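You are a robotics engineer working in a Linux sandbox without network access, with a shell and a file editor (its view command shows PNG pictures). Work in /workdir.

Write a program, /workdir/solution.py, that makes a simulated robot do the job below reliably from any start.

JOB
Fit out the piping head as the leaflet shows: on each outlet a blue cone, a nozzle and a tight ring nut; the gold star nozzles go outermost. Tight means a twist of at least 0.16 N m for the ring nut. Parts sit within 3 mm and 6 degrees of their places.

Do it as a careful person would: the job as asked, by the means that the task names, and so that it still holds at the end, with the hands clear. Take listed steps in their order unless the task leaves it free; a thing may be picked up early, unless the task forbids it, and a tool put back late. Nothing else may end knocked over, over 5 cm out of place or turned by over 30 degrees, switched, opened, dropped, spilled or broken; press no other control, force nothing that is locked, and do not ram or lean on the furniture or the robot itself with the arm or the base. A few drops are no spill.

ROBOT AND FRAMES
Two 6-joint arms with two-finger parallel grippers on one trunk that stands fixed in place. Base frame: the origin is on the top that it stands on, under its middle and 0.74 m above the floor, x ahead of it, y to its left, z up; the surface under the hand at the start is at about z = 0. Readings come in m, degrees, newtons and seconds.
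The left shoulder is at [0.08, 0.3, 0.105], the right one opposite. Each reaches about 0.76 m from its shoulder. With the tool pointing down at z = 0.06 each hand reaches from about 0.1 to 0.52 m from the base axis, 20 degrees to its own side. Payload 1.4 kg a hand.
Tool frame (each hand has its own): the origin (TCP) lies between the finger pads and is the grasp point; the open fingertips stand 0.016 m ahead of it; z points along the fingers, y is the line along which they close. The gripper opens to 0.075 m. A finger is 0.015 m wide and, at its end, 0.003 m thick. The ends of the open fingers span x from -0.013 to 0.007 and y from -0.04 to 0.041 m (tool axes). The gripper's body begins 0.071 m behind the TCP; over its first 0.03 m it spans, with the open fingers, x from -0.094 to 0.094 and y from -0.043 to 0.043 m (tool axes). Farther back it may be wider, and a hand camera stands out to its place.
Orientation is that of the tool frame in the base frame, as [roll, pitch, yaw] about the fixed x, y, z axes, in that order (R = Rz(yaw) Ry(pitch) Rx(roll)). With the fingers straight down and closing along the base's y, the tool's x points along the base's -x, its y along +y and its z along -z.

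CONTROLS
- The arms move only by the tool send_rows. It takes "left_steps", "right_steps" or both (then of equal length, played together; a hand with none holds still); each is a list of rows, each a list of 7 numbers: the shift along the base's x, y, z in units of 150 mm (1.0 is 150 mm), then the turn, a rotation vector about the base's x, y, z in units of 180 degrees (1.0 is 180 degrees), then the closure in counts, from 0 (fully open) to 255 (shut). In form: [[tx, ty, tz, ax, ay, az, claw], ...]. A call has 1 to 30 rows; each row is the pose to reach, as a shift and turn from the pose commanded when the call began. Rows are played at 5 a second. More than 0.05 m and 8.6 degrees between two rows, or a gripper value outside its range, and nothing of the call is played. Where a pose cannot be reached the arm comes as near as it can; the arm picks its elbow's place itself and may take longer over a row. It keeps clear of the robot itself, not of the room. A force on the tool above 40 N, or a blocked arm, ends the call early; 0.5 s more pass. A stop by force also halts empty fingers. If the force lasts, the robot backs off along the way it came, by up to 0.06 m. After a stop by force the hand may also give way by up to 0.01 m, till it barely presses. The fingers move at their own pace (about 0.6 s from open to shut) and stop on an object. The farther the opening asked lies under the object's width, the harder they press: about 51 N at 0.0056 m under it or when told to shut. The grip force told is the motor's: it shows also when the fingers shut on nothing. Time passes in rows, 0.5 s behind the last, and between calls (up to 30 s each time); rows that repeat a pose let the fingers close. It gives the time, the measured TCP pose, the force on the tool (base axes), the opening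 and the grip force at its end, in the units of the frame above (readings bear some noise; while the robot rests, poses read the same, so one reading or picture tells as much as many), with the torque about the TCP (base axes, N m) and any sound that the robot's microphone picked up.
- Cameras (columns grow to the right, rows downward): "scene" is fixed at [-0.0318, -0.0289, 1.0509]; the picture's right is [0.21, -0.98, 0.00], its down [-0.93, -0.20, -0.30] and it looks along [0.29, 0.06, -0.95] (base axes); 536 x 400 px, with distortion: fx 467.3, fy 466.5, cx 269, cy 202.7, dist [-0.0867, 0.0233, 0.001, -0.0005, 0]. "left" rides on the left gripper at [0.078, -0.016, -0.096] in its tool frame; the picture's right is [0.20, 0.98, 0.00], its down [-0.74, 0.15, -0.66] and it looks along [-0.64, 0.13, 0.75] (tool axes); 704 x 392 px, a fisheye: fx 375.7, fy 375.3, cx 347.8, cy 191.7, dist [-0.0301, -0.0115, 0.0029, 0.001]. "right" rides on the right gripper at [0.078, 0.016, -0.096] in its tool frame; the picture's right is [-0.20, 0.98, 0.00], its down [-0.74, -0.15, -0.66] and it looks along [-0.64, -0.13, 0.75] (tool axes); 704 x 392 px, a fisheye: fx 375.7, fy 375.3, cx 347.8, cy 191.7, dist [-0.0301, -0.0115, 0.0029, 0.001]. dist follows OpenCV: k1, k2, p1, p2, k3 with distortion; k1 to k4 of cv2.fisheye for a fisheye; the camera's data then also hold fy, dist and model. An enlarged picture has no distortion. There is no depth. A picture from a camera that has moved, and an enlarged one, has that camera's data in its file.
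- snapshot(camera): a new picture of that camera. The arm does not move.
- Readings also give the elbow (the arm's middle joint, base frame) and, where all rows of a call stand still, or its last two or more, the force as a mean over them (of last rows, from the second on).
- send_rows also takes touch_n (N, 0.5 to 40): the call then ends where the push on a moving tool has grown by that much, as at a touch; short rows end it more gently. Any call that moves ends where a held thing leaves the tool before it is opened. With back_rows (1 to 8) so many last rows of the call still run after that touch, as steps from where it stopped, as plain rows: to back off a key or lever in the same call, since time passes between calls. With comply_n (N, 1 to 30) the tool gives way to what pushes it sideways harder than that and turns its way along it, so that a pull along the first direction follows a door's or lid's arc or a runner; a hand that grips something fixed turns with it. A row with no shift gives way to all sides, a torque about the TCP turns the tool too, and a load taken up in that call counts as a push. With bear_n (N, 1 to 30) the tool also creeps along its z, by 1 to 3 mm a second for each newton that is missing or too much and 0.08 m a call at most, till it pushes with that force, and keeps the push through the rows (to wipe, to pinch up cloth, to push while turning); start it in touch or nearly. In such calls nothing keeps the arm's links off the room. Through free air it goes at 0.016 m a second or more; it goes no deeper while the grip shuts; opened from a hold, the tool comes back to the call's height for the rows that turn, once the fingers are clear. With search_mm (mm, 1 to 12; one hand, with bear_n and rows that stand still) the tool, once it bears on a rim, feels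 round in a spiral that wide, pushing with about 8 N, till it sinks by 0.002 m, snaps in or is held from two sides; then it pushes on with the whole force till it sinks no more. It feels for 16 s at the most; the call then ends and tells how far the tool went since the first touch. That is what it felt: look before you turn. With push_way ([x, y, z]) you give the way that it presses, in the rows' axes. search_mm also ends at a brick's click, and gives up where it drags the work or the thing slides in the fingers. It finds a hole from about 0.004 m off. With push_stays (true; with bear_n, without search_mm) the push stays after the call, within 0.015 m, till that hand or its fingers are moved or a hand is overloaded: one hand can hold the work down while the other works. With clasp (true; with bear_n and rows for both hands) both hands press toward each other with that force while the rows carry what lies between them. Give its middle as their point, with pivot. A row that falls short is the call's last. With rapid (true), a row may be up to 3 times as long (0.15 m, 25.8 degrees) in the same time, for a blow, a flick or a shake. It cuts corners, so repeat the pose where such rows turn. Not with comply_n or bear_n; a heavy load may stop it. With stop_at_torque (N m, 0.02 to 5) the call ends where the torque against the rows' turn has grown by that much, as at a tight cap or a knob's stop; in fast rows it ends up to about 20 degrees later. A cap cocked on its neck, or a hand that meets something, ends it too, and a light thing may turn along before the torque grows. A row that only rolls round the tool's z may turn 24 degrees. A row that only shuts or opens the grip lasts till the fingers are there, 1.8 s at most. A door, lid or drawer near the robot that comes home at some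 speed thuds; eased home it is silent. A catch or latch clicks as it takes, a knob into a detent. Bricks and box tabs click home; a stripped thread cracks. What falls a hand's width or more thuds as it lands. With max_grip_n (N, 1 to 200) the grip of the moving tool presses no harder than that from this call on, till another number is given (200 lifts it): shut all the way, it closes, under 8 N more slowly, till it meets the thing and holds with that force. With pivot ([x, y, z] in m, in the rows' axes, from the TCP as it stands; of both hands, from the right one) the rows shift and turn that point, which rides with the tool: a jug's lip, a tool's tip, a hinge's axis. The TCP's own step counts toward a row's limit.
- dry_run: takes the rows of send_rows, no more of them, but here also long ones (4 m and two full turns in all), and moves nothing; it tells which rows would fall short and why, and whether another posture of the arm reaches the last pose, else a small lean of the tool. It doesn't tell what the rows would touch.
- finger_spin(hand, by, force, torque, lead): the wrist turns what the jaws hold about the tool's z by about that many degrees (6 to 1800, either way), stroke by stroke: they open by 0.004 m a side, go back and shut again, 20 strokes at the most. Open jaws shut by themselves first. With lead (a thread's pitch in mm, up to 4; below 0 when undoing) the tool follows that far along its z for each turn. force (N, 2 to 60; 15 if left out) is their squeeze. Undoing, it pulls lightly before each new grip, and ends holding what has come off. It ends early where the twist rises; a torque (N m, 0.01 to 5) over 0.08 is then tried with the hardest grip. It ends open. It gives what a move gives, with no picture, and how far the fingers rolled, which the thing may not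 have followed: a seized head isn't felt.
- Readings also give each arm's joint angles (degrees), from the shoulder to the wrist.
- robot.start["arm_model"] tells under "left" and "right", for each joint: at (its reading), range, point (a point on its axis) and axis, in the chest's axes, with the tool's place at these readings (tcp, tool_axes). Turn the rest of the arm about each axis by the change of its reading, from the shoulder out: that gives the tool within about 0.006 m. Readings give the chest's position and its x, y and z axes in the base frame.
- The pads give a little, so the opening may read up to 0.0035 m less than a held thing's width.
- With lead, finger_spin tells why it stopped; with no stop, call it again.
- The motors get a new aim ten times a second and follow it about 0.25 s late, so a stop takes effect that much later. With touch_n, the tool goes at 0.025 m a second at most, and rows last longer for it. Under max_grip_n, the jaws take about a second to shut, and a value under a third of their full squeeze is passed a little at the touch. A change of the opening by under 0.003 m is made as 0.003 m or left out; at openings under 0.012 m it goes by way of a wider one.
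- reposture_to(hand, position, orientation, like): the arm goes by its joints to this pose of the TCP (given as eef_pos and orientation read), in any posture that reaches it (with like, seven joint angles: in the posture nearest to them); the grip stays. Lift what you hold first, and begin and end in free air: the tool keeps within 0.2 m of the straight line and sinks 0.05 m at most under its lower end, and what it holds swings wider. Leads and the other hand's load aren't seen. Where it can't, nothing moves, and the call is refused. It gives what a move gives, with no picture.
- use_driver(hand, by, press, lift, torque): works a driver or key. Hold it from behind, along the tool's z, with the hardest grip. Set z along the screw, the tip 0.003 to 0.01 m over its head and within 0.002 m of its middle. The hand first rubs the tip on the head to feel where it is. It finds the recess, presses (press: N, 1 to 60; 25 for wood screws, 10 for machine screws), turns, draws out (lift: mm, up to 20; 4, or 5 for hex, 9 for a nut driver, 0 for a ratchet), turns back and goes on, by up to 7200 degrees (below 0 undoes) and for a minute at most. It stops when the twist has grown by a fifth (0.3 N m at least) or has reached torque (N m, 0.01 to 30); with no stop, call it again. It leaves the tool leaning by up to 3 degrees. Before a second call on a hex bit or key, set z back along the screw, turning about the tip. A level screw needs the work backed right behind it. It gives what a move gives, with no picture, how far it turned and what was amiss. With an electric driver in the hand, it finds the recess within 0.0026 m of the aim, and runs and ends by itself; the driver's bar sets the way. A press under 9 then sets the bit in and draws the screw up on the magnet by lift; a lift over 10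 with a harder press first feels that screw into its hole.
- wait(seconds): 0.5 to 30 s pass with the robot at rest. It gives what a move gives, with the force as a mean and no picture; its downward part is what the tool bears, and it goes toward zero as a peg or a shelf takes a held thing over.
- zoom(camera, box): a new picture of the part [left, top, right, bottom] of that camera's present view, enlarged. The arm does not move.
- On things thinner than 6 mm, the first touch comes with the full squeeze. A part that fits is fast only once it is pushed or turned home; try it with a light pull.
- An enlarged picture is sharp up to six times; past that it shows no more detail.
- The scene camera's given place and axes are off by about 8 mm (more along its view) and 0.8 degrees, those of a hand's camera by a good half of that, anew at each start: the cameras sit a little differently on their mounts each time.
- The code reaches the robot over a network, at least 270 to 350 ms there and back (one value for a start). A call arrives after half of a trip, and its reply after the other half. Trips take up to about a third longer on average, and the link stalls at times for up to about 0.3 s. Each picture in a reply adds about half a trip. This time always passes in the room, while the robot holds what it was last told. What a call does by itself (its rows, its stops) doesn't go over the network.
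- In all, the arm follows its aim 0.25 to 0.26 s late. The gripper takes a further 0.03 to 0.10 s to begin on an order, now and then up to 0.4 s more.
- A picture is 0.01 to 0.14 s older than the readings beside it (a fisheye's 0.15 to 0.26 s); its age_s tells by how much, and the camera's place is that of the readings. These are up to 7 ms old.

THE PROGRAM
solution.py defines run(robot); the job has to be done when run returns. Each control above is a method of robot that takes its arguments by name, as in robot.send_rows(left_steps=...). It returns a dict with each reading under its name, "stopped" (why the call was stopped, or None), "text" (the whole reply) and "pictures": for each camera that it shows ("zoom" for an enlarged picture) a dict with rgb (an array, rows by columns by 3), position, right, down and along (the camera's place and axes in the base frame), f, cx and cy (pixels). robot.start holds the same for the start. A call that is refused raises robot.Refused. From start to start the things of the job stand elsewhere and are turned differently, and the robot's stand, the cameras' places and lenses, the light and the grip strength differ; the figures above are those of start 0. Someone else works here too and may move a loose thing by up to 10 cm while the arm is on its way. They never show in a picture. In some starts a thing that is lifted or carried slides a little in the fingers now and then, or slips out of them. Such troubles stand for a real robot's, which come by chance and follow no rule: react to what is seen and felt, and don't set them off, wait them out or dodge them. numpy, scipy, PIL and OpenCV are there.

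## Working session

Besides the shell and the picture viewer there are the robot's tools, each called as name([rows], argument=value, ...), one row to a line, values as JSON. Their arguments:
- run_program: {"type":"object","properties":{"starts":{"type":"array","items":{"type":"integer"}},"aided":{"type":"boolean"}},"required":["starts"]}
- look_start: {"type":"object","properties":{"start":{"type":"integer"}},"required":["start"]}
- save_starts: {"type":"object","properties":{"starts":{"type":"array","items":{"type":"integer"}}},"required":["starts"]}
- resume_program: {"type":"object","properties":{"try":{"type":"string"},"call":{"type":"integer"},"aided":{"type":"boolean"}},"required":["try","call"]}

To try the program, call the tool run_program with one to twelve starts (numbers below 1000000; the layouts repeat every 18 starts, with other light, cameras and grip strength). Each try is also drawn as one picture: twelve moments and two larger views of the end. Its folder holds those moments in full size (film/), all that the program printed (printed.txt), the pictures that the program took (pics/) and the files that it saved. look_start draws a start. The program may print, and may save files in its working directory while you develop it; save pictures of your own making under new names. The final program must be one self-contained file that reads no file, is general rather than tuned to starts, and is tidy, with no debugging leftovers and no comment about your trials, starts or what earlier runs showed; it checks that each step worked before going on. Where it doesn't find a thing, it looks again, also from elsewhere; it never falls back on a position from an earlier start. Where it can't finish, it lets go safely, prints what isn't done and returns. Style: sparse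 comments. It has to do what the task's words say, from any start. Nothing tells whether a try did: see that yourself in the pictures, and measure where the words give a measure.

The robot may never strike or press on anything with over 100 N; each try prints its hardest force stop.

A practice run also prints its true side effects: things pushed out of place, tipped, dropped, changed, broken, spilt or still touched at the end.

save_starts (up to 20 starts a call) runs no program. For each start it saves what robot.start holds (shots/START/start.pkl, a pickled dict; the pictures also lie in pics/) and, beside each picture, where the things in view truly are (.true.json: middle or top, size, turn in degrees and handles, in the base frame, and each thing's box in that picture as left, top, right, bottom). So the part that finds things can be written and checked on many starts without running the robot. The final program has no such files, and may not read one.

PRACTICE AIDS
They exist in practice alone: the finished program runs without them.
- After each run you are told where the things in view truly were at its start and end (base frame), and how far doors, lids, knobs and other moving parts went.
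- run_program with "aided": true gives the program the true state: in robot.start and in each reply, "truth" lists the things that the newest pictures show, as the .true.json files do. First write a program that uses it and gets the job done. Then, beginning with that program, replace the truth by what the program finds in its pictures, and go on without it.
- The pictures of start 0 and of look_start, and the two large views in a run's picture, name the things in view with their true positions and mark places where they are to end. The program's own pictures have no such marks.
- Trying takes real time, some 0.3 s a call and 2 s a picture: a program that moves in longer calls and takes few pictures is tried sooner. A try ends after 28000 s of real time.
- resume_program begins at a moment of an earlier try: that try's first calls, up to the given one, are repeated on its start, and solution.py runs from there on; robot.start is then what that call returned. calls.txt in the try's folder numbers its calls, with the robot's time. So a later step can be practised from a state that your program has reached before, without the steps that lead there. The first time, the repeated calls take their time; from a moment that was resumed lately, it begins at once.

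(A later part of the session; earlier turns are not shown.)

```bash
cd /workdir && grep -E "STEP nut|stroke|twist|  nut |pressed|SETBACK a nut" runs/011_start17/log.txt | sed -n '/STEP nut/,$p' | sed 's/stopped in row.*measured one/STOP/' | awk '/twist/{printf "%s|", $4; next}{print}' | cut -c1-190 | head -75
```

```text
[446 762s] STEP nut [324.8  24.9  20.8] 0.0 to 0
[491 816s]   pressed [-0.3  2.  -0.1] 0.17
[492 821s]   stroke 21 163.61 None [-0.01, 0.12, 0.12]
[495 827s]   nut 0.6 0.72 [173.9 -97.2  55.4] [ 0.9 -0.5 -1. ] [-14.4   0.4  55.5] gap 5.5 0.47
[500 836s]   stroke 7 221.95 None [0.14, -0.07, 0.11]
[503 840s]   nut 0.54 0.69 [172.3 -97.6  54.4] [-1.8  2.4 -0.9] [-14.2   0.4  55.5] gap 5.07 0.43
[507 852s]   stroke 27 437.31 None [-0.45, 0.03, -0.04]
[510 857s]   nut 0.59 0.64 [175.7 -98.6  54.4] [ 3.5 -2.1  0.6] [-14.1   0.2  55.5] gap 2.55 0.45
[515 868s]   stroke 16 559.77 None [0.13, 0.08, 0.13]
[518 872s]   nut 0.54 0.64 [176.1 -99.   53.7] [ 4.9 -2.3 -1.1] [-14.1   0.4  55.5] gap -3.15 0.25
[523 884s]   stroke 16 683.61 None [0.07, 0.03, 0.15]
[526 888s]   nut 0.57 0.64 [175.9 -98.3  53. ] [ 4.1 -1.8 -0.1] [-14.1   0.1  55.5] gap 2.86 0.41
[531 900s]   stroke 17 814.25 None [0.13, 0.03, 0.18]
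[534 905s]   nut 0.52 0.65 [176.2 -98.   52.4] [ 3.2 -1.8  0.9] [-14.1   0.2  55.5] gap 1.97 0.45
[539 917s]   stroke 16 936.69 None [0.12, 0.07, 0.18]
[542 921s]   nut 0.49 0.65 [175.8 -98.2  51.7] [ 5.4 -1.7  0. ] [-14.    0.1  55.6] gap -1.43 0.4
[547 934s]   stroke 16 1058.65 None [-0.18, 0.09, 0.35]
[550 938s]   nut 0.52 0.68 [175.6 -98.5  50.8] [ 0.9 -2.4  3. ] [-13.8   0.3  55.6] gap 0.13 0.37
[554 946s]   stroke 16 1089.29 STOP [0.1, 0.03, -0.16]
[558 952s]   nut 0.53 0.7 [175.  -98.5  50.2] [2.5 3.2 0.1] [-13.9   0.1  55.6] gap -2.68 0.39
0.41|0.48|0.62|[570 970s] STEP nut [ 459.1 -133.5   20.7] 0.0 to 1
[604 1026s]   pressed [ 0.1 -0.4  0. ] -0.28
[605 1030s]   stroke 8 66.84 None [-0.09, 0.02, 0.09]
[608 1033s]   nut 0.61 0.72 [ 170.6 -168.6   54.8] [-0.5  1.9  0.5] [-13.8  -0.3  55.6] gap 6.36 0.73
[611 1042s]   stroke 9 140.95 None [0.03, -0.06, 0.11]
[614 1045s]   nut 0.6 0.68 [ 170.9 -168.4   54.6] [ 0.5  1.8 -0.1] [-13.9  -0.3  55.6] gap 5.88 0.77
[617 1052s]   stroke 9 215.13 None [-0.02, -0.01, 0.1]
[620 1056s]   nut 0.62 0.69 [ 170.8 -168.2   54.3] [-0.3  2.2  0.4] [-13.9  -0.2  55.6] gap 5.44 0.75
[624 1064s]   stroke 10 297.29 None [-0.16, 0.09, 0.04]
[627 1068s]   nut 0.63 0.72 [ 170.7 -168.1   53.6] [0.3 1.4 0.5] [-13.8  -0.3  55.6] gap 4.95 0.75
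[631 1076s]   stroke 10 379.26 None [-0.16, 0.02, 0.08]
[634 1079s]   nut 0.6 0.69 [ 170.7 -168.2   52.8] [-0.4  2.2 -0.9] [-13.8  -0.3  55.6] gap 4.49 0.79
[639 1088s]   stroke 9 453.42 None [-0.01, -0.11, 0.06]
[642 1092s]   nut 0.62 0.69 [ 170.6 -168.2   52.8] [-0.   1.6 -0.6] [-13.7  -0.4  55.6] gap 3.98 0.72
[646 1101s]   stroke 10 535.36 None [-0.01, -0.1, 0.1]
[649 1105s]   nut 0.61 0.71 [ 170.7 -168.1   52.5] [0.2 1.6 0.9] [-13.6  -0.4  55.6] gap 3.51 0.73
[654 1114s]   stroke 9 609.39 None [-0.12, 0.08, 0.06]
[657 1117s]   nut 0.6 0.73 [ 170.6 -168.2   51.5] [0.8 0.9 0.2] [-13.7  -0.4  55.6] gap 3.04 0.69
[661 1126s]   stroke 10 693.25 None [-0.03, -0.04, 0.06]
[664 1129s]   nut 0.59 0.72 [ 171.  -168.    51.5] [0.5 1.5 1.4] [-13.7  -0.5  55.6] gap 2.5 0.63
[667 1136s]   stroke 8 758.9 None [0.0, -0.09, 0.08]
[670 1139s]   nut 0.6 0.7 [ 170.2 -167.5   51.1] [-1.2  2.8 -0.3] [-13.7  -0.5  55.6] gap 2.12 0.58
[675 1149s]   stroke 9 832.91 None [-0.12, 0.14, 0.08]
[678 1152s]   nut 0.61 0.67 [ 170.9 -167.9   50.5] [ 0.6  2.2 -0.2] [-13.7  -0.4  55.6] gap 1.71 0.61
[682 1161s]   stroke 9 907.88 None [0.2, -0.25, 0.11]
[685 1165s]   nut 0.59 0.71 [ 170.8 -168.4   50.4] [-0.5  1.8  1.6] [-13.7  -0.3  55.6] gap 1.19 0.55
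[690 1174s]   stroke 9 982.17 None [-0.14, 0.06, 0.04]
[693 1178s]   nut 0.61 0.74 [ 170.7 -168.    49.7] [0.8 0.9 1.4] [-13.6  -0.4  55.7] gap 0.64 0.59
[697 1187s]   stroke 10 1065.43 None [-0.08, 0.0, 0.09]
[700 1190s]   nut 0.6 0.72 [ 170.8 -168.    49.5] [1.  1.  0.5] [-13.6  -0.4  55.7] gap 0.11 0.53
[704 1199s]   stroke 10 1133.51 STOP [0.02, 0.06, -0.29]
[708 1205s]   nut 0.6 0.73 [ 171.1 -168.1   49. ] [0.6 1.3 0.8] [-13.6  -0.3  55.7] gap -0.25 0.55
0.67|[717 1218s] STEP nut [ 404.1 -362.1   21. ] 0.0 to 2
[754 1271s]   pressed [-2.7 -0.3 -0.7] -0.14
[754 1271s]   stroke 0 0.0 None [-0.21, 0.02, -0.13]
[757 1274s]   nut 0.6 0.67 [ 170.1 -237.4   54.7] [1.7 1.7 1.2] [-13.9  -0.5  55.6] gap 6.98 0.74
[760 1279s]   stroke 1 6.23 None [-0.01, 0.01, 0.1]
[762 1281s]   nut 0.6 0.74 [ 170.1 -239.5   53.1] [-0.6  0.1  0.6] [-13.3   0.1  55.7] gap 6.74 0.58
[766 1287s]   stroke 0 6.23 None [0.21, 0.0, 0.11]
[768 1288s]   nut 0.61 0.73 [ 170.7 -238.    54.6] [-0.4  0.5  0.3] [-13.8  -0.4  55.6] gap 6.9 0.71
[770 1293s]   stroke 0 6.23 None [-0.24, -0.01, -0.08]
[772 1294s]   nut 0.6 0.73 [ 170.4 -238.5   53.7] [-0.1  0.2 -0.3] [-13.5  -0.2  55.7] gap 6.86 0.67
[773 1297s]   stroke 0 6.23 None [0.04, -0.02, -0.03]
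[775 1299s]   nut 0.61 0.73 [ 170.5 -238.6   53.6] [ 0.  -0.1 -0.3] [-13.5  -0.1  55.7] gap 6.83 0.65
[776 1302s]   stroke 0 6.23 None [-0.02, -0.01, -0.07]
[778 1303s]   nut 0.6 0.73 [ 170.3 -238.4   53.6] [-0.2  0.1 -0.3] [-13.4  -0.2  55.7] gap 6.85 0.68
[779 1306s]   stroke 0 6.23 None [0.02, -0.02, -0.03]
[781 1307s]   nut 0.61 0.73 [ 170.2 -238.    54. ] [-0.3  0.2 -0.2] [-13.5  -0.2  55.7] gap 6.85 0.69
[782 1311s]   stroke 0 6.23 None [0.01, -0.02, -0.04]
[784 1312s]   nut 0.61 0.73 [ 170.3 -238.3   54.1] [-0.4  0.4 -0.2] [-13.5  -0.2  55.7] gap 6.86 0.68
[785 1315s]   stroke 0 6.23 None [-0.02, 0.02, -0.07]
[787 1316s]   nut 0.61 0.73 [ 170.6 -238.5   54.1] [-0.4  0.1 -0.7] [-13.6  -0.3  55.7] gap 6.88 0.72
[788 1320s]   stroke 0 6.23 None [0.0, 0.01, -0.03]
[790 1321s]   nut 0.6 0.73 [ 170.1 -238.2   54.1] [-0.2  0.3 -0.1] [-13.5  -0.2  55.7] gap 6.87 0.7
[791 1324s]   stroke 0 6.23 None [0.02, -0.03, -0.07]
```

```bash
cd /workdir && wc -l src/*.py dev/*.py && ls runs
```

```text
   190 src/a_geom.py
   352 src/b_vision.py
   275 src/c_arm.py
   332 src/d_world.py
   138 src/e_look.py
   160 src/f_plan.py
   361 src/g_job.py
    56 src/z_dev.py
    25 dev/an1.py
    16 dev/an2.py
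     6 dev/build.py
    51 dev/cal.py
    22 dev/det.py
    10 dev/ed.py
    21 dev/hand.py
    85 dev/k0.py
    25 dev/lib.py
    18 dev/mont.py
    35 dev/plan.py
    13 dev/plot.py
    77 dev/shapefit.py
    11 dev/tile.py
    47 dev/x1.py
    50 dev/x2.py
  2376 total
002_start1
003_start0
004_start0
004_start9
005_start8
006_start15
006_start4
006_start5
006_start6
007_start9
008_start9
009_start9
010_start9
011_start17
011_start4
011_start6
011_start9
```

```bash
cd /workdir && cat src/a_geom.py src/b_vision.py
```

```text
"""Fits cones, nozzles and ring nuts to the piping head, guided by the hand cameras."""
import itertools

import cv2
import numpy as np
from scipy.optimize import linear_sum_assignment
from scipy.spatial.transform import Rotation

MM = 1e-3
DEG = np.pi / 180
UP = np.array([0.0, 0.0, 1.0])
norm = np.linalg.norm


# ---------------------------------------------------------------- geometry

def unit(v):
    v = np.asarray(v, float)
    return v / (norm(v, axis=-1, keepdims=True) + 1e-12)


def cross(a, b):
    a, b = np.asarray(a), np.asarray(b)
    return a[..., [1, 2, 0]] * b[..., [2, 0, 1]] - a[..., [2, 0, 1]] * b[..., [1, 2, 0]]


def turn(vector):
    return cv2.Rodrigues(np.asarray(vector, float))[0]


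def turn_of(R):
    return Rotation.from_matrix(R).as_rotvec()


def angle(a, b):
    return float(np.arctan2(norm(cross(a, b)), np.dot(a, b)))


def swing(a, b):
    """The shortest turn that takes direction a to direction b."""
    return turn(unit(cross(a, b)) * angle(a, b))


def across(axis):
    u = unit(cross(axis, [1.0, 0, 0] if abs(axis[0]) < 0.8 else [0, 1.0, 0]))
    return u, cross(axis, u)


def about(axis, angles):
    R = np.zeros(np.shape(angles) + (3, 3))
    i, j = (axis + 1) % 3, (axis + 2) % 3
    R[..., axis, axis] = 1
    R[..., i, i] = R[..., j, j] = np.cos(angles)
    R[..., j, i], R[..., i, j] = np.sin(angles), -np.sin(angles)
    return R


def pose(R, p):
    T = np.zeros(np.broadcast_shapes(np.shape(R)[:-2], np.shape(p)[:-1]) + (4, 4))
    T[..., :3, :3], T[..., :3, 3], T[..., 3, 3] = R, p, 1
    return T


def inverse(T):
    return pose(T[:3, :3].T, -T[:3, :3].T @ T[:3, 3])


def carry(T, points):
    return points @ T[:3, :3].T + T[:3, 3]


def shifted(T, by):
    return pose(T[..., :3, :3], T[..., :3, 3] + by)


class Place:
    """Where a turned part is: the middle of its foot and the direction of its axis."""

    def __init__(self, foot, axis=UP):
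        self.foot, self.axis = np.array(foot, float), unit(axis)

    def at(self, height):
        return self.foot + height * self.axis

    def moved(self, T):
        return Place(carry(T, self.foot), T[:3, :3] @ self.axis)

    def split(self, point):
        """A point's sideways offset from the axis, and its height along it."""
        height = float((point - self.foot) @ self.axis)
        return point - self.at(height), height

    def raised(self, height):
        return Place(self.at(height), self.axis)

    def frame(self, side):
        """A frame at the foot, with z along the axis and y as near as can be to the given direction."""
        x = unit(cross(side, self.axis))
        return pose(np.array([x, cross(self.axis, x), self.axis]).T, self.foot)


def aligned(T, held, place):
    """The tool pose nearest to T that has the held part at this place."""
    R = swing(T[:3, :3] @ held.axis, place.axis) @ T[:3, :3]
    return pose(R, place.foot - R @ held.foot)


class Shape:
    """A turned part: its section as (radius, height, shows as an edge) in mm."""

    def __init__(self, section, limbs):
        table = np.array(section, float)
        self.r, self.z = table[:, 0] * MM, table[:, 1] * MM
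        self.rims = np.flatnonzero(table[:, 2])
        self.limbs = limbs
        self.height, self.radius = self.z.max(), self.r.max()
        self.middle = (self.z.max() + self.z.min()) / 2

    def hides(self, place, eye, points):
        """Which of the points this part covers, seen from the eye."""
        B = np.array([*across(place.axis), place.axis])
        P, D = (points - place.foot) @ B.T, unit(eye - points) @ B.T
        hidden = np.zeros(len(P), bool)
        with np.errstate(all="ignore"):
            for r0, z0, r1, z1 in zip(self.r, self.z, self.r[1:], self.z[1:]):
                if abs(z1 - z0) < 1e-7:
                    t = (z0 - P[:, 2]) / D[:, 2]
                    r = np.hypot(P[:, 0] + t * D[:, 0], P[:, 1] + t * D[:, 1])
                    hidden |= (t > 0.2 * MM) & (r > min(r0, r1)) & (r < max(r0, r1))
                    continue
                k = (r1 - r0) / (z1 - z0)
                r = r0 + k * (P[:, 2] - z0)
                a = D[:, 0] ** 2 + D[:, 1] ** 2 - (k * D[:, 2]) ** 2
                b = P[:, 0] * D[:, 0] + P[:, 1] * D[:, 1] - r * k * D[:, 2]
                root = np.sqrt(b * b - a * (P[:, 0] ** 2 + P[:, 1] ** 2 - r * r))
                for t in ((-b + root) / a, (-b - root) / a):
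                    z = P[:, 2] + t * D[:, 2]
                    hidden |= (t > 0.2 * MM) & (z > min(z0, z1)) & (z < max(z0, z1))
        return hidden

    def edges(self, place, eye, spacing):
        """Points on the visible rims and outlines, and their tangents."""
        side, eye_z = place.split(eye)
        u = unit(side) if norm(side) > 1e-6 else across(place.axis)[0]
        v = cross(place.axis, u)
        points, tangents = [], []
        for i in self.rims:
            t = np.linspace(0, 2 * np.pi, max(8, int(2 * np.pi * self.r[i] / spacing)), endpoint=False)[:, None]
            points.append(place.at(self.z[i]) + self.r[i] * (np.cos(t) * u + np.sin(t) * v))
            tangents.append(np.cos(t) * v - np.sin(t) * u)
        for i in self.limbs:
            dr, dz = self.r[i + 1] - self.r[i], self.z[i + 1] - self.z[i]
            c = (self.r[i] + dr / dz * (eye_z - self.z[i])) / max(norm(side), 1e-6)
            if abs(c) < 0.98:
                n = max(1, int(0.7 * abs(dz) / spacing))
                s = (np.arange(n)[:, None] + 0.5) / n
                for sign in (1, -1):
                    out = c * u + sign * np.sqrt(1 - c * c) * v
                    points.append(place.foot + (self.z[i] + s * dz) * place.axis + (self.r[i] + s * dr) * out)
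                    tangents.append(np.tile(unit(dz * place.axis + dr * out), (n, 1)))
        points, tangents = np.vstack(points), np.vstack(tangents)
        seen = ~self.hides(place, eye, points)
        return points[seen], tangents[seen]

    def rest_height(self, tilt):
        """How high the middle stands over the ground at this tilt."""
        return -np.min((self.z - self.middle) * np.cos(tilt) - self.r * np.sin(tilt))


SHAPES = {
    "cone": Shape([(6.75, 0, 1), (7.8, 0, 1), (9, 2, 0), (9, 10, 0), (15, 10, 1), (15, 13, 1), (11.6, 13, 1),
                   (9, 29, 1), (6.75, 29, 1), (6.75, 0, 0)], [1, 2, 4, 6]),
    "plain": Shape([(12.4, 0, 1), (15, 0, 1), (15, 1.5, 1), (13.05, 1.5, 1), (6, 45, 1), (5.3, 45, 1),
                    (12.4, 0, 0)], [3]),
    "star": Shape([(12.4, 0, 1), (15, 0, 1), (15, 1.5, 1), (13.05, 1.5, 1), (8.53, 33, 1), (7.3, 45, 0),
                   (0, 45, 0), (12.4, 0, 0)], [3]),
    "nut": Shape([(17.5, 0, 1), (21.8, 0, 1), (21.8, 14, 0), (22, 14, 1), (21, 18, 1), (13.76, 18, 1),
                  (13.76, 15.2, 1), (17.5, 15.2, 0), (17.5, 0, 0)], [1]),
    "outlet": Shape([(17, -13, 1), (17, -2, 0), (16.2, -1.9, 0), (16.2, 0, 1), (10.54, 0, 1), (10.54, -13, 0)], [0]),
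    "holder": Shape([(13.5, 0, 1), (13.5, 10.5, 1), (10, 10.5, 1), (10, 0, 0)], [0]),
}
REST_TILTS = {"cone": (110, 55, 180), "plain": (101,), "star": (100,), "nut": (180, 25, 90)}
# The height of each part's foot over its outlet's top, once it is home.
SEAT = {"cone": -10 * MM, "plain": 3 * MM, "star": 3 * MM, "nut": -9 * MM}
THREAD_LENGTH, THREAD_PITCH = 6 * MM, 2 * MM
BOARD_TOP = 12 * MM
HEAD_RISE = 45 * MM
OUTLET_GAP = 70 * MM
TIP = 16 * MM


# ---------------------------------------------------------------- vision

class Fingers:
    """The jaws, as something that covers a part of the hand camera's view."""

    def __init__(self, tool, opening):
        self.to_tool = inverse(tool)
        half = opening / 2 / MM
        self.solids = [np.array([(1, 0, 0, 7), (0, 0, 1, 17), (0, -s, 0, 0.3 - half), (-1, 0, 0.97, 23),
                                 (0, s, 0.27, half + 9)]) for s in (1, -1)]
        self.solids.append(np.array([(1, 0, 0, 8), (0, 0, 1, -66.0)]))

    def hide(self, eye, points):
        P, E = carry(self.to_tool, points) / MM, carry(self.to_tool, eye) / MM
        hidden = np.zeros(len(P), bool)
        for faces in self.solids:
            rate = (E - P) @ faces[:, :3].T + 1e-9
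            t = (faces[:, 3] - P @ faces[:, :3].T) / rate
            hidden |= np.where(rate < 0, t, 0).max(1, initial=0) < np.where(rate > 0, t, 1).min(1, initial=1)
        return hidden


class View:
    """A picture with its lens and the best known pose of its camera."""

    def __init__(self, picture, T, fingers=None, source=None):
        self.rgb = np.asarray(picture["rgb"])
        self.focal = np.array([picture["f"], picture.get("fy", picture["f"])], float)
        self.centre = np.array([picture["cx"], picture["cy"]], float)
        self.model, self.dist = picture.get("model"), np.array(picture.get("dist", ()), float)
        self.size = np.array(self.rgb.shape[1::-1])
        self.T, self.fingers, self.source = T, fingers, source
        self.levels = {}

    @property
    def eye(self):
        return self.T[:3, 3]

    def project(self, points):
        X = (np.atleast_2d(points) - self.eye) @ self.T[:3, :3]
        k = self.dist
        if self.model == "fisheye":
            r = np.hypot(X[:, 0], X[:, 1]) + 1e-12
            t = np.arctan2(r, X[:, 2])
            flat = X[:, :2] * (t * np.polyval([*k[::-1], 1], t * t) / r)[:, None]
        else:
            flat = X[:, :2] / np.maximum(X[:, 2:], 1e-3)
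        return flat * self.focal + self.centre

    def rays(self, pixels):
        flat = (np.atleast_2d(pixels) - self.centre) / self.focal
        if self.model == "fisheye":
            flat = cv2.fisheye.undistortPoints(flat[None], np.eye(3), self.dist)[0]
        return unit(np.c_[flat, np.ones(len(flat))]) @ self.T[:3, :3].T

    def onto(self, pixels, height):
        """Where the pixels' rays meet a level plane."""
        rays = self.rays(pixels)
        return self.eye + rays * (height - self.eye[2]) / np.minimum(rays[:, 2:], -1e-3)

    def scale(self, point):
        return self.focal[0] / norm(point - self.eye)

    def shows(self, points, border=3):
        pixels = self.project(points)
        seen = ((pixels >= border) & (pixels < self.size - border)).all(1)
        if self.fingers:
            seen &= ~self.fingers.hide(self.eye, np.atleast_2d(points))
        return seen

    def level(self, shrink):
        """The picture made smaller, and its edge directions as doubled angles."""
        if shrink not in self.levels:
            image = self.rgb.astype(np.float32)
            if shrink > 1:
                image = cv2.resize(image, None, fx=1 / shrink, fy=1 / shrink, interpolation=cv2.INTER_AREA)
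            soft = cv2.GaussianBlur(np.log(image + 25), (0, 0), 0.9)
            gx, gy = cv2.Sobel(soft, -1, 1, 0) / 8, cv2.Sobel(soft, -1, 0, 1) / 8
            xx, yy, xy = (np.einsum("ijk,ijk->ij", a, b) for a, b in ((gx, gx), (gy, gy), (gx, gy)))
            field = np.dstack([xx - yy, 2 * xy]) / (xx + yy + 0.035 ** 2)[..., None]
            self.levels[shrink] = cv2.GaussianBlur(image, (0, 0), 0.6), field
        return self.levels[shrink]

    def outline(self, shape, place, covers, spacing):
        """The part's visible edge points, their pixels and normals, and the share that is in view."""
        points, tangents = shape.edges(place, self.eye, spacing)
        seen = self.shows(points)
        for other, where in covers:
            seen &= ~other.hides(where, self.eye, points)
        points, tangents = points[seen], tangents[seen]
        pixels = self.project(points)
        along = unit(self.project(points + 1e-4 * tangents) - pixels)
        return points, pixels, along[:, ::-1] * [-1, 1], seen.mean()

    def colour(self, points):
        points = points[self.shows(points)]
        if not len(points):
            return np.full(3, np.nan)
        u, v = np.round(self.project(points)).astype(int).T
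        return np.median(self.rgb[v, u], axis=0) + 1.0


class Fit:
    """A part's place as measured in one view."""

    def __init__(self, view, kind, place, quality, share):
        self.view, self.kind, self.quality, self.share = view, kind, quality, share
        self.local = place.moved(inverse(view.T))

    @property
    def place(self):
        return self.local.moved(self.view.T)

    @property
    def middle(self):
        return self.place.at(SHAPES[self.kind].middle)

    @property
    def pixels(self):
        return SHAPES[self.kind].radius * self.view.scale(self.middle)


def match(view, shape, guess, reach, depth, covers=()):
    """Slides and scales the part's outline over the picture; gives the best score and place."""
    middle = guess.at(shape.middle)
    scale = view.scale(middle)
    shrink = max(1, int(round(scale * 0.9 * MM)))
    _, pixels, normals, _ = view.outline(shape, guess, covers, 3 * MM)
    if len(pixels) < 12:
        return -1.0, guess
    field = view.level(shrink)[1]
    centre = view.project(middle)[0]
    origin = np.round((centre + 0.5) / shrink - 0.5)
    span = int(reach * scale / shrink) + 1
    half = int(np.abs(pixels - centre).max() * (1 + depth) / shrink) + span + 3
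    patch = cv2.warpAffine(field, np.c_[np.eye(2), half - origin], (2 * half + 1,) * 2, flags=cv2.INTER_NEAREST)
    windows = np.lib.stride_tricks.sliding_window_view(patch, (2 * span + 1,) * 2, axis=(0, 1))
    doubled = np.c_[normals[:, 0] ** 2 - normals[:, 1] ** 2, 2 * normals.prod(1)].astype(np.float32)
    best = (-1.0, guess)
    steps = int(round(depth / 0.04))
    for size in 1 + 0.04 * np.arange(-steps, steps + 1):
        u, v = np.round((pixels - centre) * size / shrink + half - span).astype(int).T
        score = np.tensordot(doubled, windows[v, u], 2) / len(u)
        if score.max() > best[0]:
            row, column = np.unravel_index(score.argmax(), score.shape)
            ray = view.rays((origin + [column - span, row - span] + 0.5) * shrink - 0.5)[0]
            found = view.eye + ray * norm(middle - view.eye) / size
            best = (float(score.max()), Place(guess.foot + found - middle, guess.axis))
    return best


def edge_peaks(image, pixels, normals, span, keep=4):
    """The strongest edges along each normal: their offsets, and strengths from 0 to 1."""
    steps = np.arange(-span - 2, span + 3)
    lanes = [pixels[:, None] + side * normals[:, None, ::-1] * [-1, 1] + steps[:, None] * normals[:, None]
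             for side in (-1.2, 0, 1.2)]
    a, b, c = (cv2.remap(image, lane.astype(np.float32), None, cv2.INTER_CUBIC, borderMode=cv2.BORDER_REPLICATE)
               for lane in lanes)
    profile = (a + b + c) / 3
    slope = norm(profile[:, 2:] - profile[:, :-2], axis=2) / 2
    before, here, after = slope[:, :-2], slope[:, 1:-1], slope[:, 2:]
    sideways = norm(c - a, axis=2)[:, 2:-2] / 2.4
    floor = 1.2 + profile.mean(2)[:, 2:-2] / 60
    strength = here ** 2 / (here ** 2 + floor ** 2 + 4 * sideways ** 2) * ((here >= before) & (here > after))
    offset = steps[2:-2] + np.clip(0.5 * (before - after) / (before - 2 * here + after - 1e-6), -0.5, 0.5)
    top = np.argsort(-strength, axis=1)[:, :keep]
    return np.take_along_axis(offset, top, 1), np.take_along_axis(strength, top, 1)


def refine(view, kind, place, covers=(), lean=6 * DEG, fixed_depth=False):
    """Pulls the part's outline onto the picture's edges, from many starts at once."""
    shape = SHAPES[kind]
    rng = np.random.default_rng(0)
    first_axis = place.axis
    for starts, reach, spacing, coarse in ((32, 3.0, 2.0, 0.3), (16, 1.2, 1.2, 0.12), (1, 0.4, 0.7, 0.05)):
        middle = place.at(shape.middle)
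        shrink = max(1, int(view.scale(middle) * coarse * MM))
        per_mm = view.scale(middle) * MM / shrink
        points, pixels, normals, share = view.outline(shape, place, covers, max(spacing, 1.5 / per_mm) * MM)
        if len(points) < 15:
            return None
        span = max(2, int(reach * per_mm))
        offsets, strengths = edge_peaks(view.level(shrink)[0], (pixels + 0.5) / shrink - 0.5, normals, span)

        # One unit of each of the five moves shifts the outline by about a millimetre.
        sight = middle - view.eye
        shifts = np.array([*across(unit(sight)), sight / shape.radius]) * MM
        turns = np.array(across(place.axis)) * 4 * DEG
        moves = [*shifts, *(cross(t, points - middle) for t in turns)]
        J = np.array([((view.project(points + 0.01 * m) - pixels) * normals).sum(1) for m in moves]).T * 100 / shrink
        stiffness = np.diag([0.01, 0.01, 1e5 if fixed_depth else 0.05] + [2 * (4 * DEG / lean) ** 2] * 2)
        rest = np.r_[0, 0, 0, turns @ cross(place.axis, first_axis) / (4 * DEG) ** 2]
        x = rng.normal(0, reach / 3.5, (starts, 5)) * (np.arange(starts) > 0)[:, None]
        outer = (J[:, :, None] * J[:, None]).reshape(-1, 25)
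        for sigma in np.geomspace(max(0.7, reach * per_mm / 4), 0.6, 10):
            miss = offsets - (x @ J.T)[..., None]
            weights = strengths * np.exp(-0.5 * (miss / sigma) ** 2)
            support = weights.max(2)
            weights /= weights.sum(2, keepdims=True) + 0.25
            H = (weights.sum(2) @ outer).reshape(-1, 5, 5) + stiffness
            x = x + np.linalg.solve(H, ((weights * miss).sum(2) @ J + (rest - x) @ stiffness)[..., None])[..., 0]
        best = np.argmax(support.sum(1) - ((x - rest) ** 2) @ np.diag(stiffness))
        axis = turn(x[best, 3:] @ turns) @ place.axis
        place = Place(middle + x[best, :3] @ shifts - shape.middle * axis, axis)
    return Fit(view, kind, place, float(support[0].mean()), share)


def appearance(fit):
    """The colours of the part's wall, of its bore's mouth and of what lies around it."""
    shape, place, view = SHAPES[fit.kind], fit.place, fit.view
    toward = unit(place.split(view.eye)[0])
    t = np.linspace(-1.2, 1.2, 9)[:, None]
    front = np.cos(t) * toward + np.sin(t) * cross(place.axis, toward)
    i = shape.limbs[-1]
    wall = np.vstack([place.at(np.interp(s, (0, 1), shape.z[i:i + 2])) + np.interp(s, (0, 1), shape.r[i:i + 2])
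                      * 0.93 * front for s in (0.3, 0.5, 0.7, 0.9)])
    t = np.linspace(0, 2 * np.pi, 24)[:, None]
    u, v = across(unit(fit.middle - view.eye))
    circle = np.cos(t) * u + np.sin(t) * v
    return (view.colour(wall), view.colour(place.at(shape.height) + 1.5 * MM * circle),
            view.colour(fit.middle + 32 * MM * circle))


def is_blue(rgb):
    return (rgb[..., 2] > 1.35 * rgb[..., 0] + 8) & (rgb[..., 2] > 1.08 * rgb[..., 1])


def is_gold(rgb):
    return (rgb[..., 2] * rgb[..., 0] < 0.62 * rgb[..., 1] ** 2) & (rgb[..., 0] > np.maximum(rgb[..., 1], 60))


def looks_right(fit):
    wall, mouth, around = appearance(fit)
    if fit.kind == "cone":
        return bool(is_blue(wall))
    if fit.kind == "star":
        return bool(is_gold(wall))
    black = wall.max() < 0.5 * around.max() and wall.max() < 1.9 * wall.min() + 10
    if fit.kind == "nut":
        return bool(black)
    hollow = fit.place.axis[2] < 0.5 or not mouth.max() > 0.7 * around.max()
    return bool(hollow and not is_blue(wall) and not is_gold(wall) and wall.max() > 0.3 * around.max())


def track(view, kind, guess, reach=8 * MM, depth=0.08, covers=(), lean=6 * DEG):
    """Measures a part that is known to be about there."""
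    score, place = match(view, SHAPES[kind], guess, reach, depth, covers)
    return refine(view, kind, place, covers, lean, depth == 0) if score > 0.1 else None


def search(view, kind, middle, axes, reach=10 * MM, depth=0.12):
    """Measures a part whose axis may be any of the given ones."""
    shape = SHAPES[kind]
    rough = [match(view, shape, Place(middle - shape.middle * a, a), reach, depth) for a in axes]
    rough.sort(key=lambda found: -found[0])
    fits = [refine(view, kind, place, lean=15 * DEG) for score, place in rough[:5] if score > 0.25]
    return max((f for f in fits if f and looks_right(f)), key=lambda f: f.quality, default=None)


def fallen_axes(kind):
    axes = []
    for tilt in np.radians(REST_TILTS[kind]):
        for t in np.linspace(0, 2 * np.pi, max(1, int(22 * np.sin(tilt))), endpoint=False):
            axes.append(np.array([np.sin(tilt) * np.cos(t), np.sin(tilt) * np.sin(t), np.cos(tilt)]))
    return axes


def on_bench(points):
    return (points[..., 0] > -0.05) & (points[..., 0] < 0.6) & (np.abs(points[..., 1]) < 0.7)


def blobs(view, mask, height, smallest, largest):
    """The middles of the mask's patches that have this area in square mm, at the given height."""
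    _, _, stats, centres = cv2.connectedComponentsWithStats(mask.astype(np.uint8))
    if len(stats) < 2:
        return []
    points = view.onto(centres[1:], height)
    areas = stats[1:, cv2.CC_STAT_AREA] * (norm(points - view.eye, axis=1) / view.focal[0] / MM) ** 2
    return points[(areas > smallest) & (areas < largest) & (stats[1:, cv2.CC_STAT_AREA] > 7) & on_bench(points)]


def detect(view, kinds=tuple(SHAPES), rise=0.0):
    """All parts that can be made out in a view, at about this height over the board."""
    rgb = cv2.GaussianBlur(view.rgb.astype(np.float32), (0, 0), 0.7)
    free = np.ones(rgb.shape[:2], bool)
    if view.fingers:
        grid = np.mgrid[2:view.size[1]:4, 2:view.size[0]:4]
        hidden = view.fingers.hide(view.eye, view.eye + 0.4 * view.rays(grid[::-1].reshape(2, -1).T))
        hidden = cv2.dilate(hidden.reshape(grid.shape[1:]).astype(np.uint8), np.ones((2, 2)))
        free = cv2.resize(hidden, tuple(view.size), interpolation=cv2.INTER_NEAREST) == 0
    value = rgb.max(2)
    blue = is_blue(rgb) & free
    bright = cv2.blur(cv2.morphologyEx(value, cv2.MORPH_CLOSE, np.ones((45, 45))), (15, 15))
    holes = (value < 0.5 * bright) & free & ~blue
    black = (value < 0.47 * np.percentile(value[free], 70)) & free & ~blue
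    seeds = {"cone": (blue, 22, 150, 1800, 0), "star": (is_gold(rgb) & free, 28, 120, 1800, 0),
             "nut": (black, 21, 500, 3800, 0), "plain": (holes, 57, 15, 160, 22.5),
             "outlet": (holes, 60, 60, 520, 6.5), "holder": (holes, 22, 60, 480, 5)}
    fits = []
    for kind in kinds:
        mask, height, smallest, largest, drop = seeds[kind]
        for point in blobs(view, mask, height * MM + rise, smallest, largest):
            middle = point - drop * MM * UP
            if view.scale(middle) < 0.75 / MM:
                continue
            fit = search(view, kind, middle, [UP], reach=(4 if drop else 12) * MM)
            if not drop and (fit is None or fit.quality < 0.55):
                fallen = search(view, kind, middle, fallen_axes(kind))
                if fallen and (fit is None or fallen.quality > fit.quality + 0.05):
                    fit = fallen
            if fit and fit.quality > 0.3 and fit.share > 0.6:
                fits.append(fit)
    kept = []
    for fit in sorted(fits, key=lambda f: -f.quality):
        if all(norm(view.project(fit.middle) - view.project(k.middle)) > 0.8 * k.pixels for k in kept):
            kept.append(fit)
    return kept


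def scan(view, kind):
    """Looks for a fallen part by its outline alone, all over the near ground."""
    shape = SHAPES[kind]
    x, y = np.mgrid[-0.3:0.3:0.05, -0.3:0.3:0.05].reshape(2, -1)
    middles = np.c_[x + view.eye[0], y + view.eye[1], np.full(x.size, 18 * MM)]
    middles = middles[view.shows(middles) & on_bench(middles) & (norm(middles - view.eye, axis=1) < 0.36)]
    rough = [max((match(view, shape, Place(middle - shape.middle * axis, axis), 27 * MM, 0)
                  for axis in fallen_axes(kind)), key=lambda found: found[0]) for middle in middles]
    rough.sort(key=lambda found: -found[0])
    fits = [search(view, kind, place.at(shape.middle), fallen_axes(kind)) for _, place in rough[:6]]
    return [fit for fit in fits if fit and fit.quality > 0.5 and fit.share > 0.6]


def fingertips(views):
    """The rays, in the camera's axes, to the tips of the open fingers."""
    view = views[0]
    value = np.max([v.rgb.max(2) for v in views], axis=0).astype(np.float32)
    tool = inverse(view.fingers.to_tool)
    rays = []
    for tip in FINGERTIPS:
        pixel, back = view.project(carry(tool, np.array([tip, tip - [5 * MM, 0, 20 * MM]])))
        patch = cv2.resize(cv2.getRectSubPix(value, (81, 81), tuple(pixel)), None, fx=3, fy=3)
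        dark = patch < (np.percentile(patch, 2) + np.percentile(patch, 70)) / 2
        _, labels, stats, _ = cv2.connectedComponentsWithStats(dark.astype(np.uint8))
        finger = np.argwhere(labels == 1 + stats[1:, cv2.CC_STAT_AREA].argmax())[:, ::-1]
        ahead = finger @ unit(pixel - back)
        rays.append(view.rays(pixel + (finger[ahead > ahead.max() - 9].mean(0) - 121) / 3)[0] @ view.T[:3, :3])
    return np.array(rays)


FINGERTIPS = np.array([[3.5, -39, 15], [3.5, 39, 15]]) * MM
```

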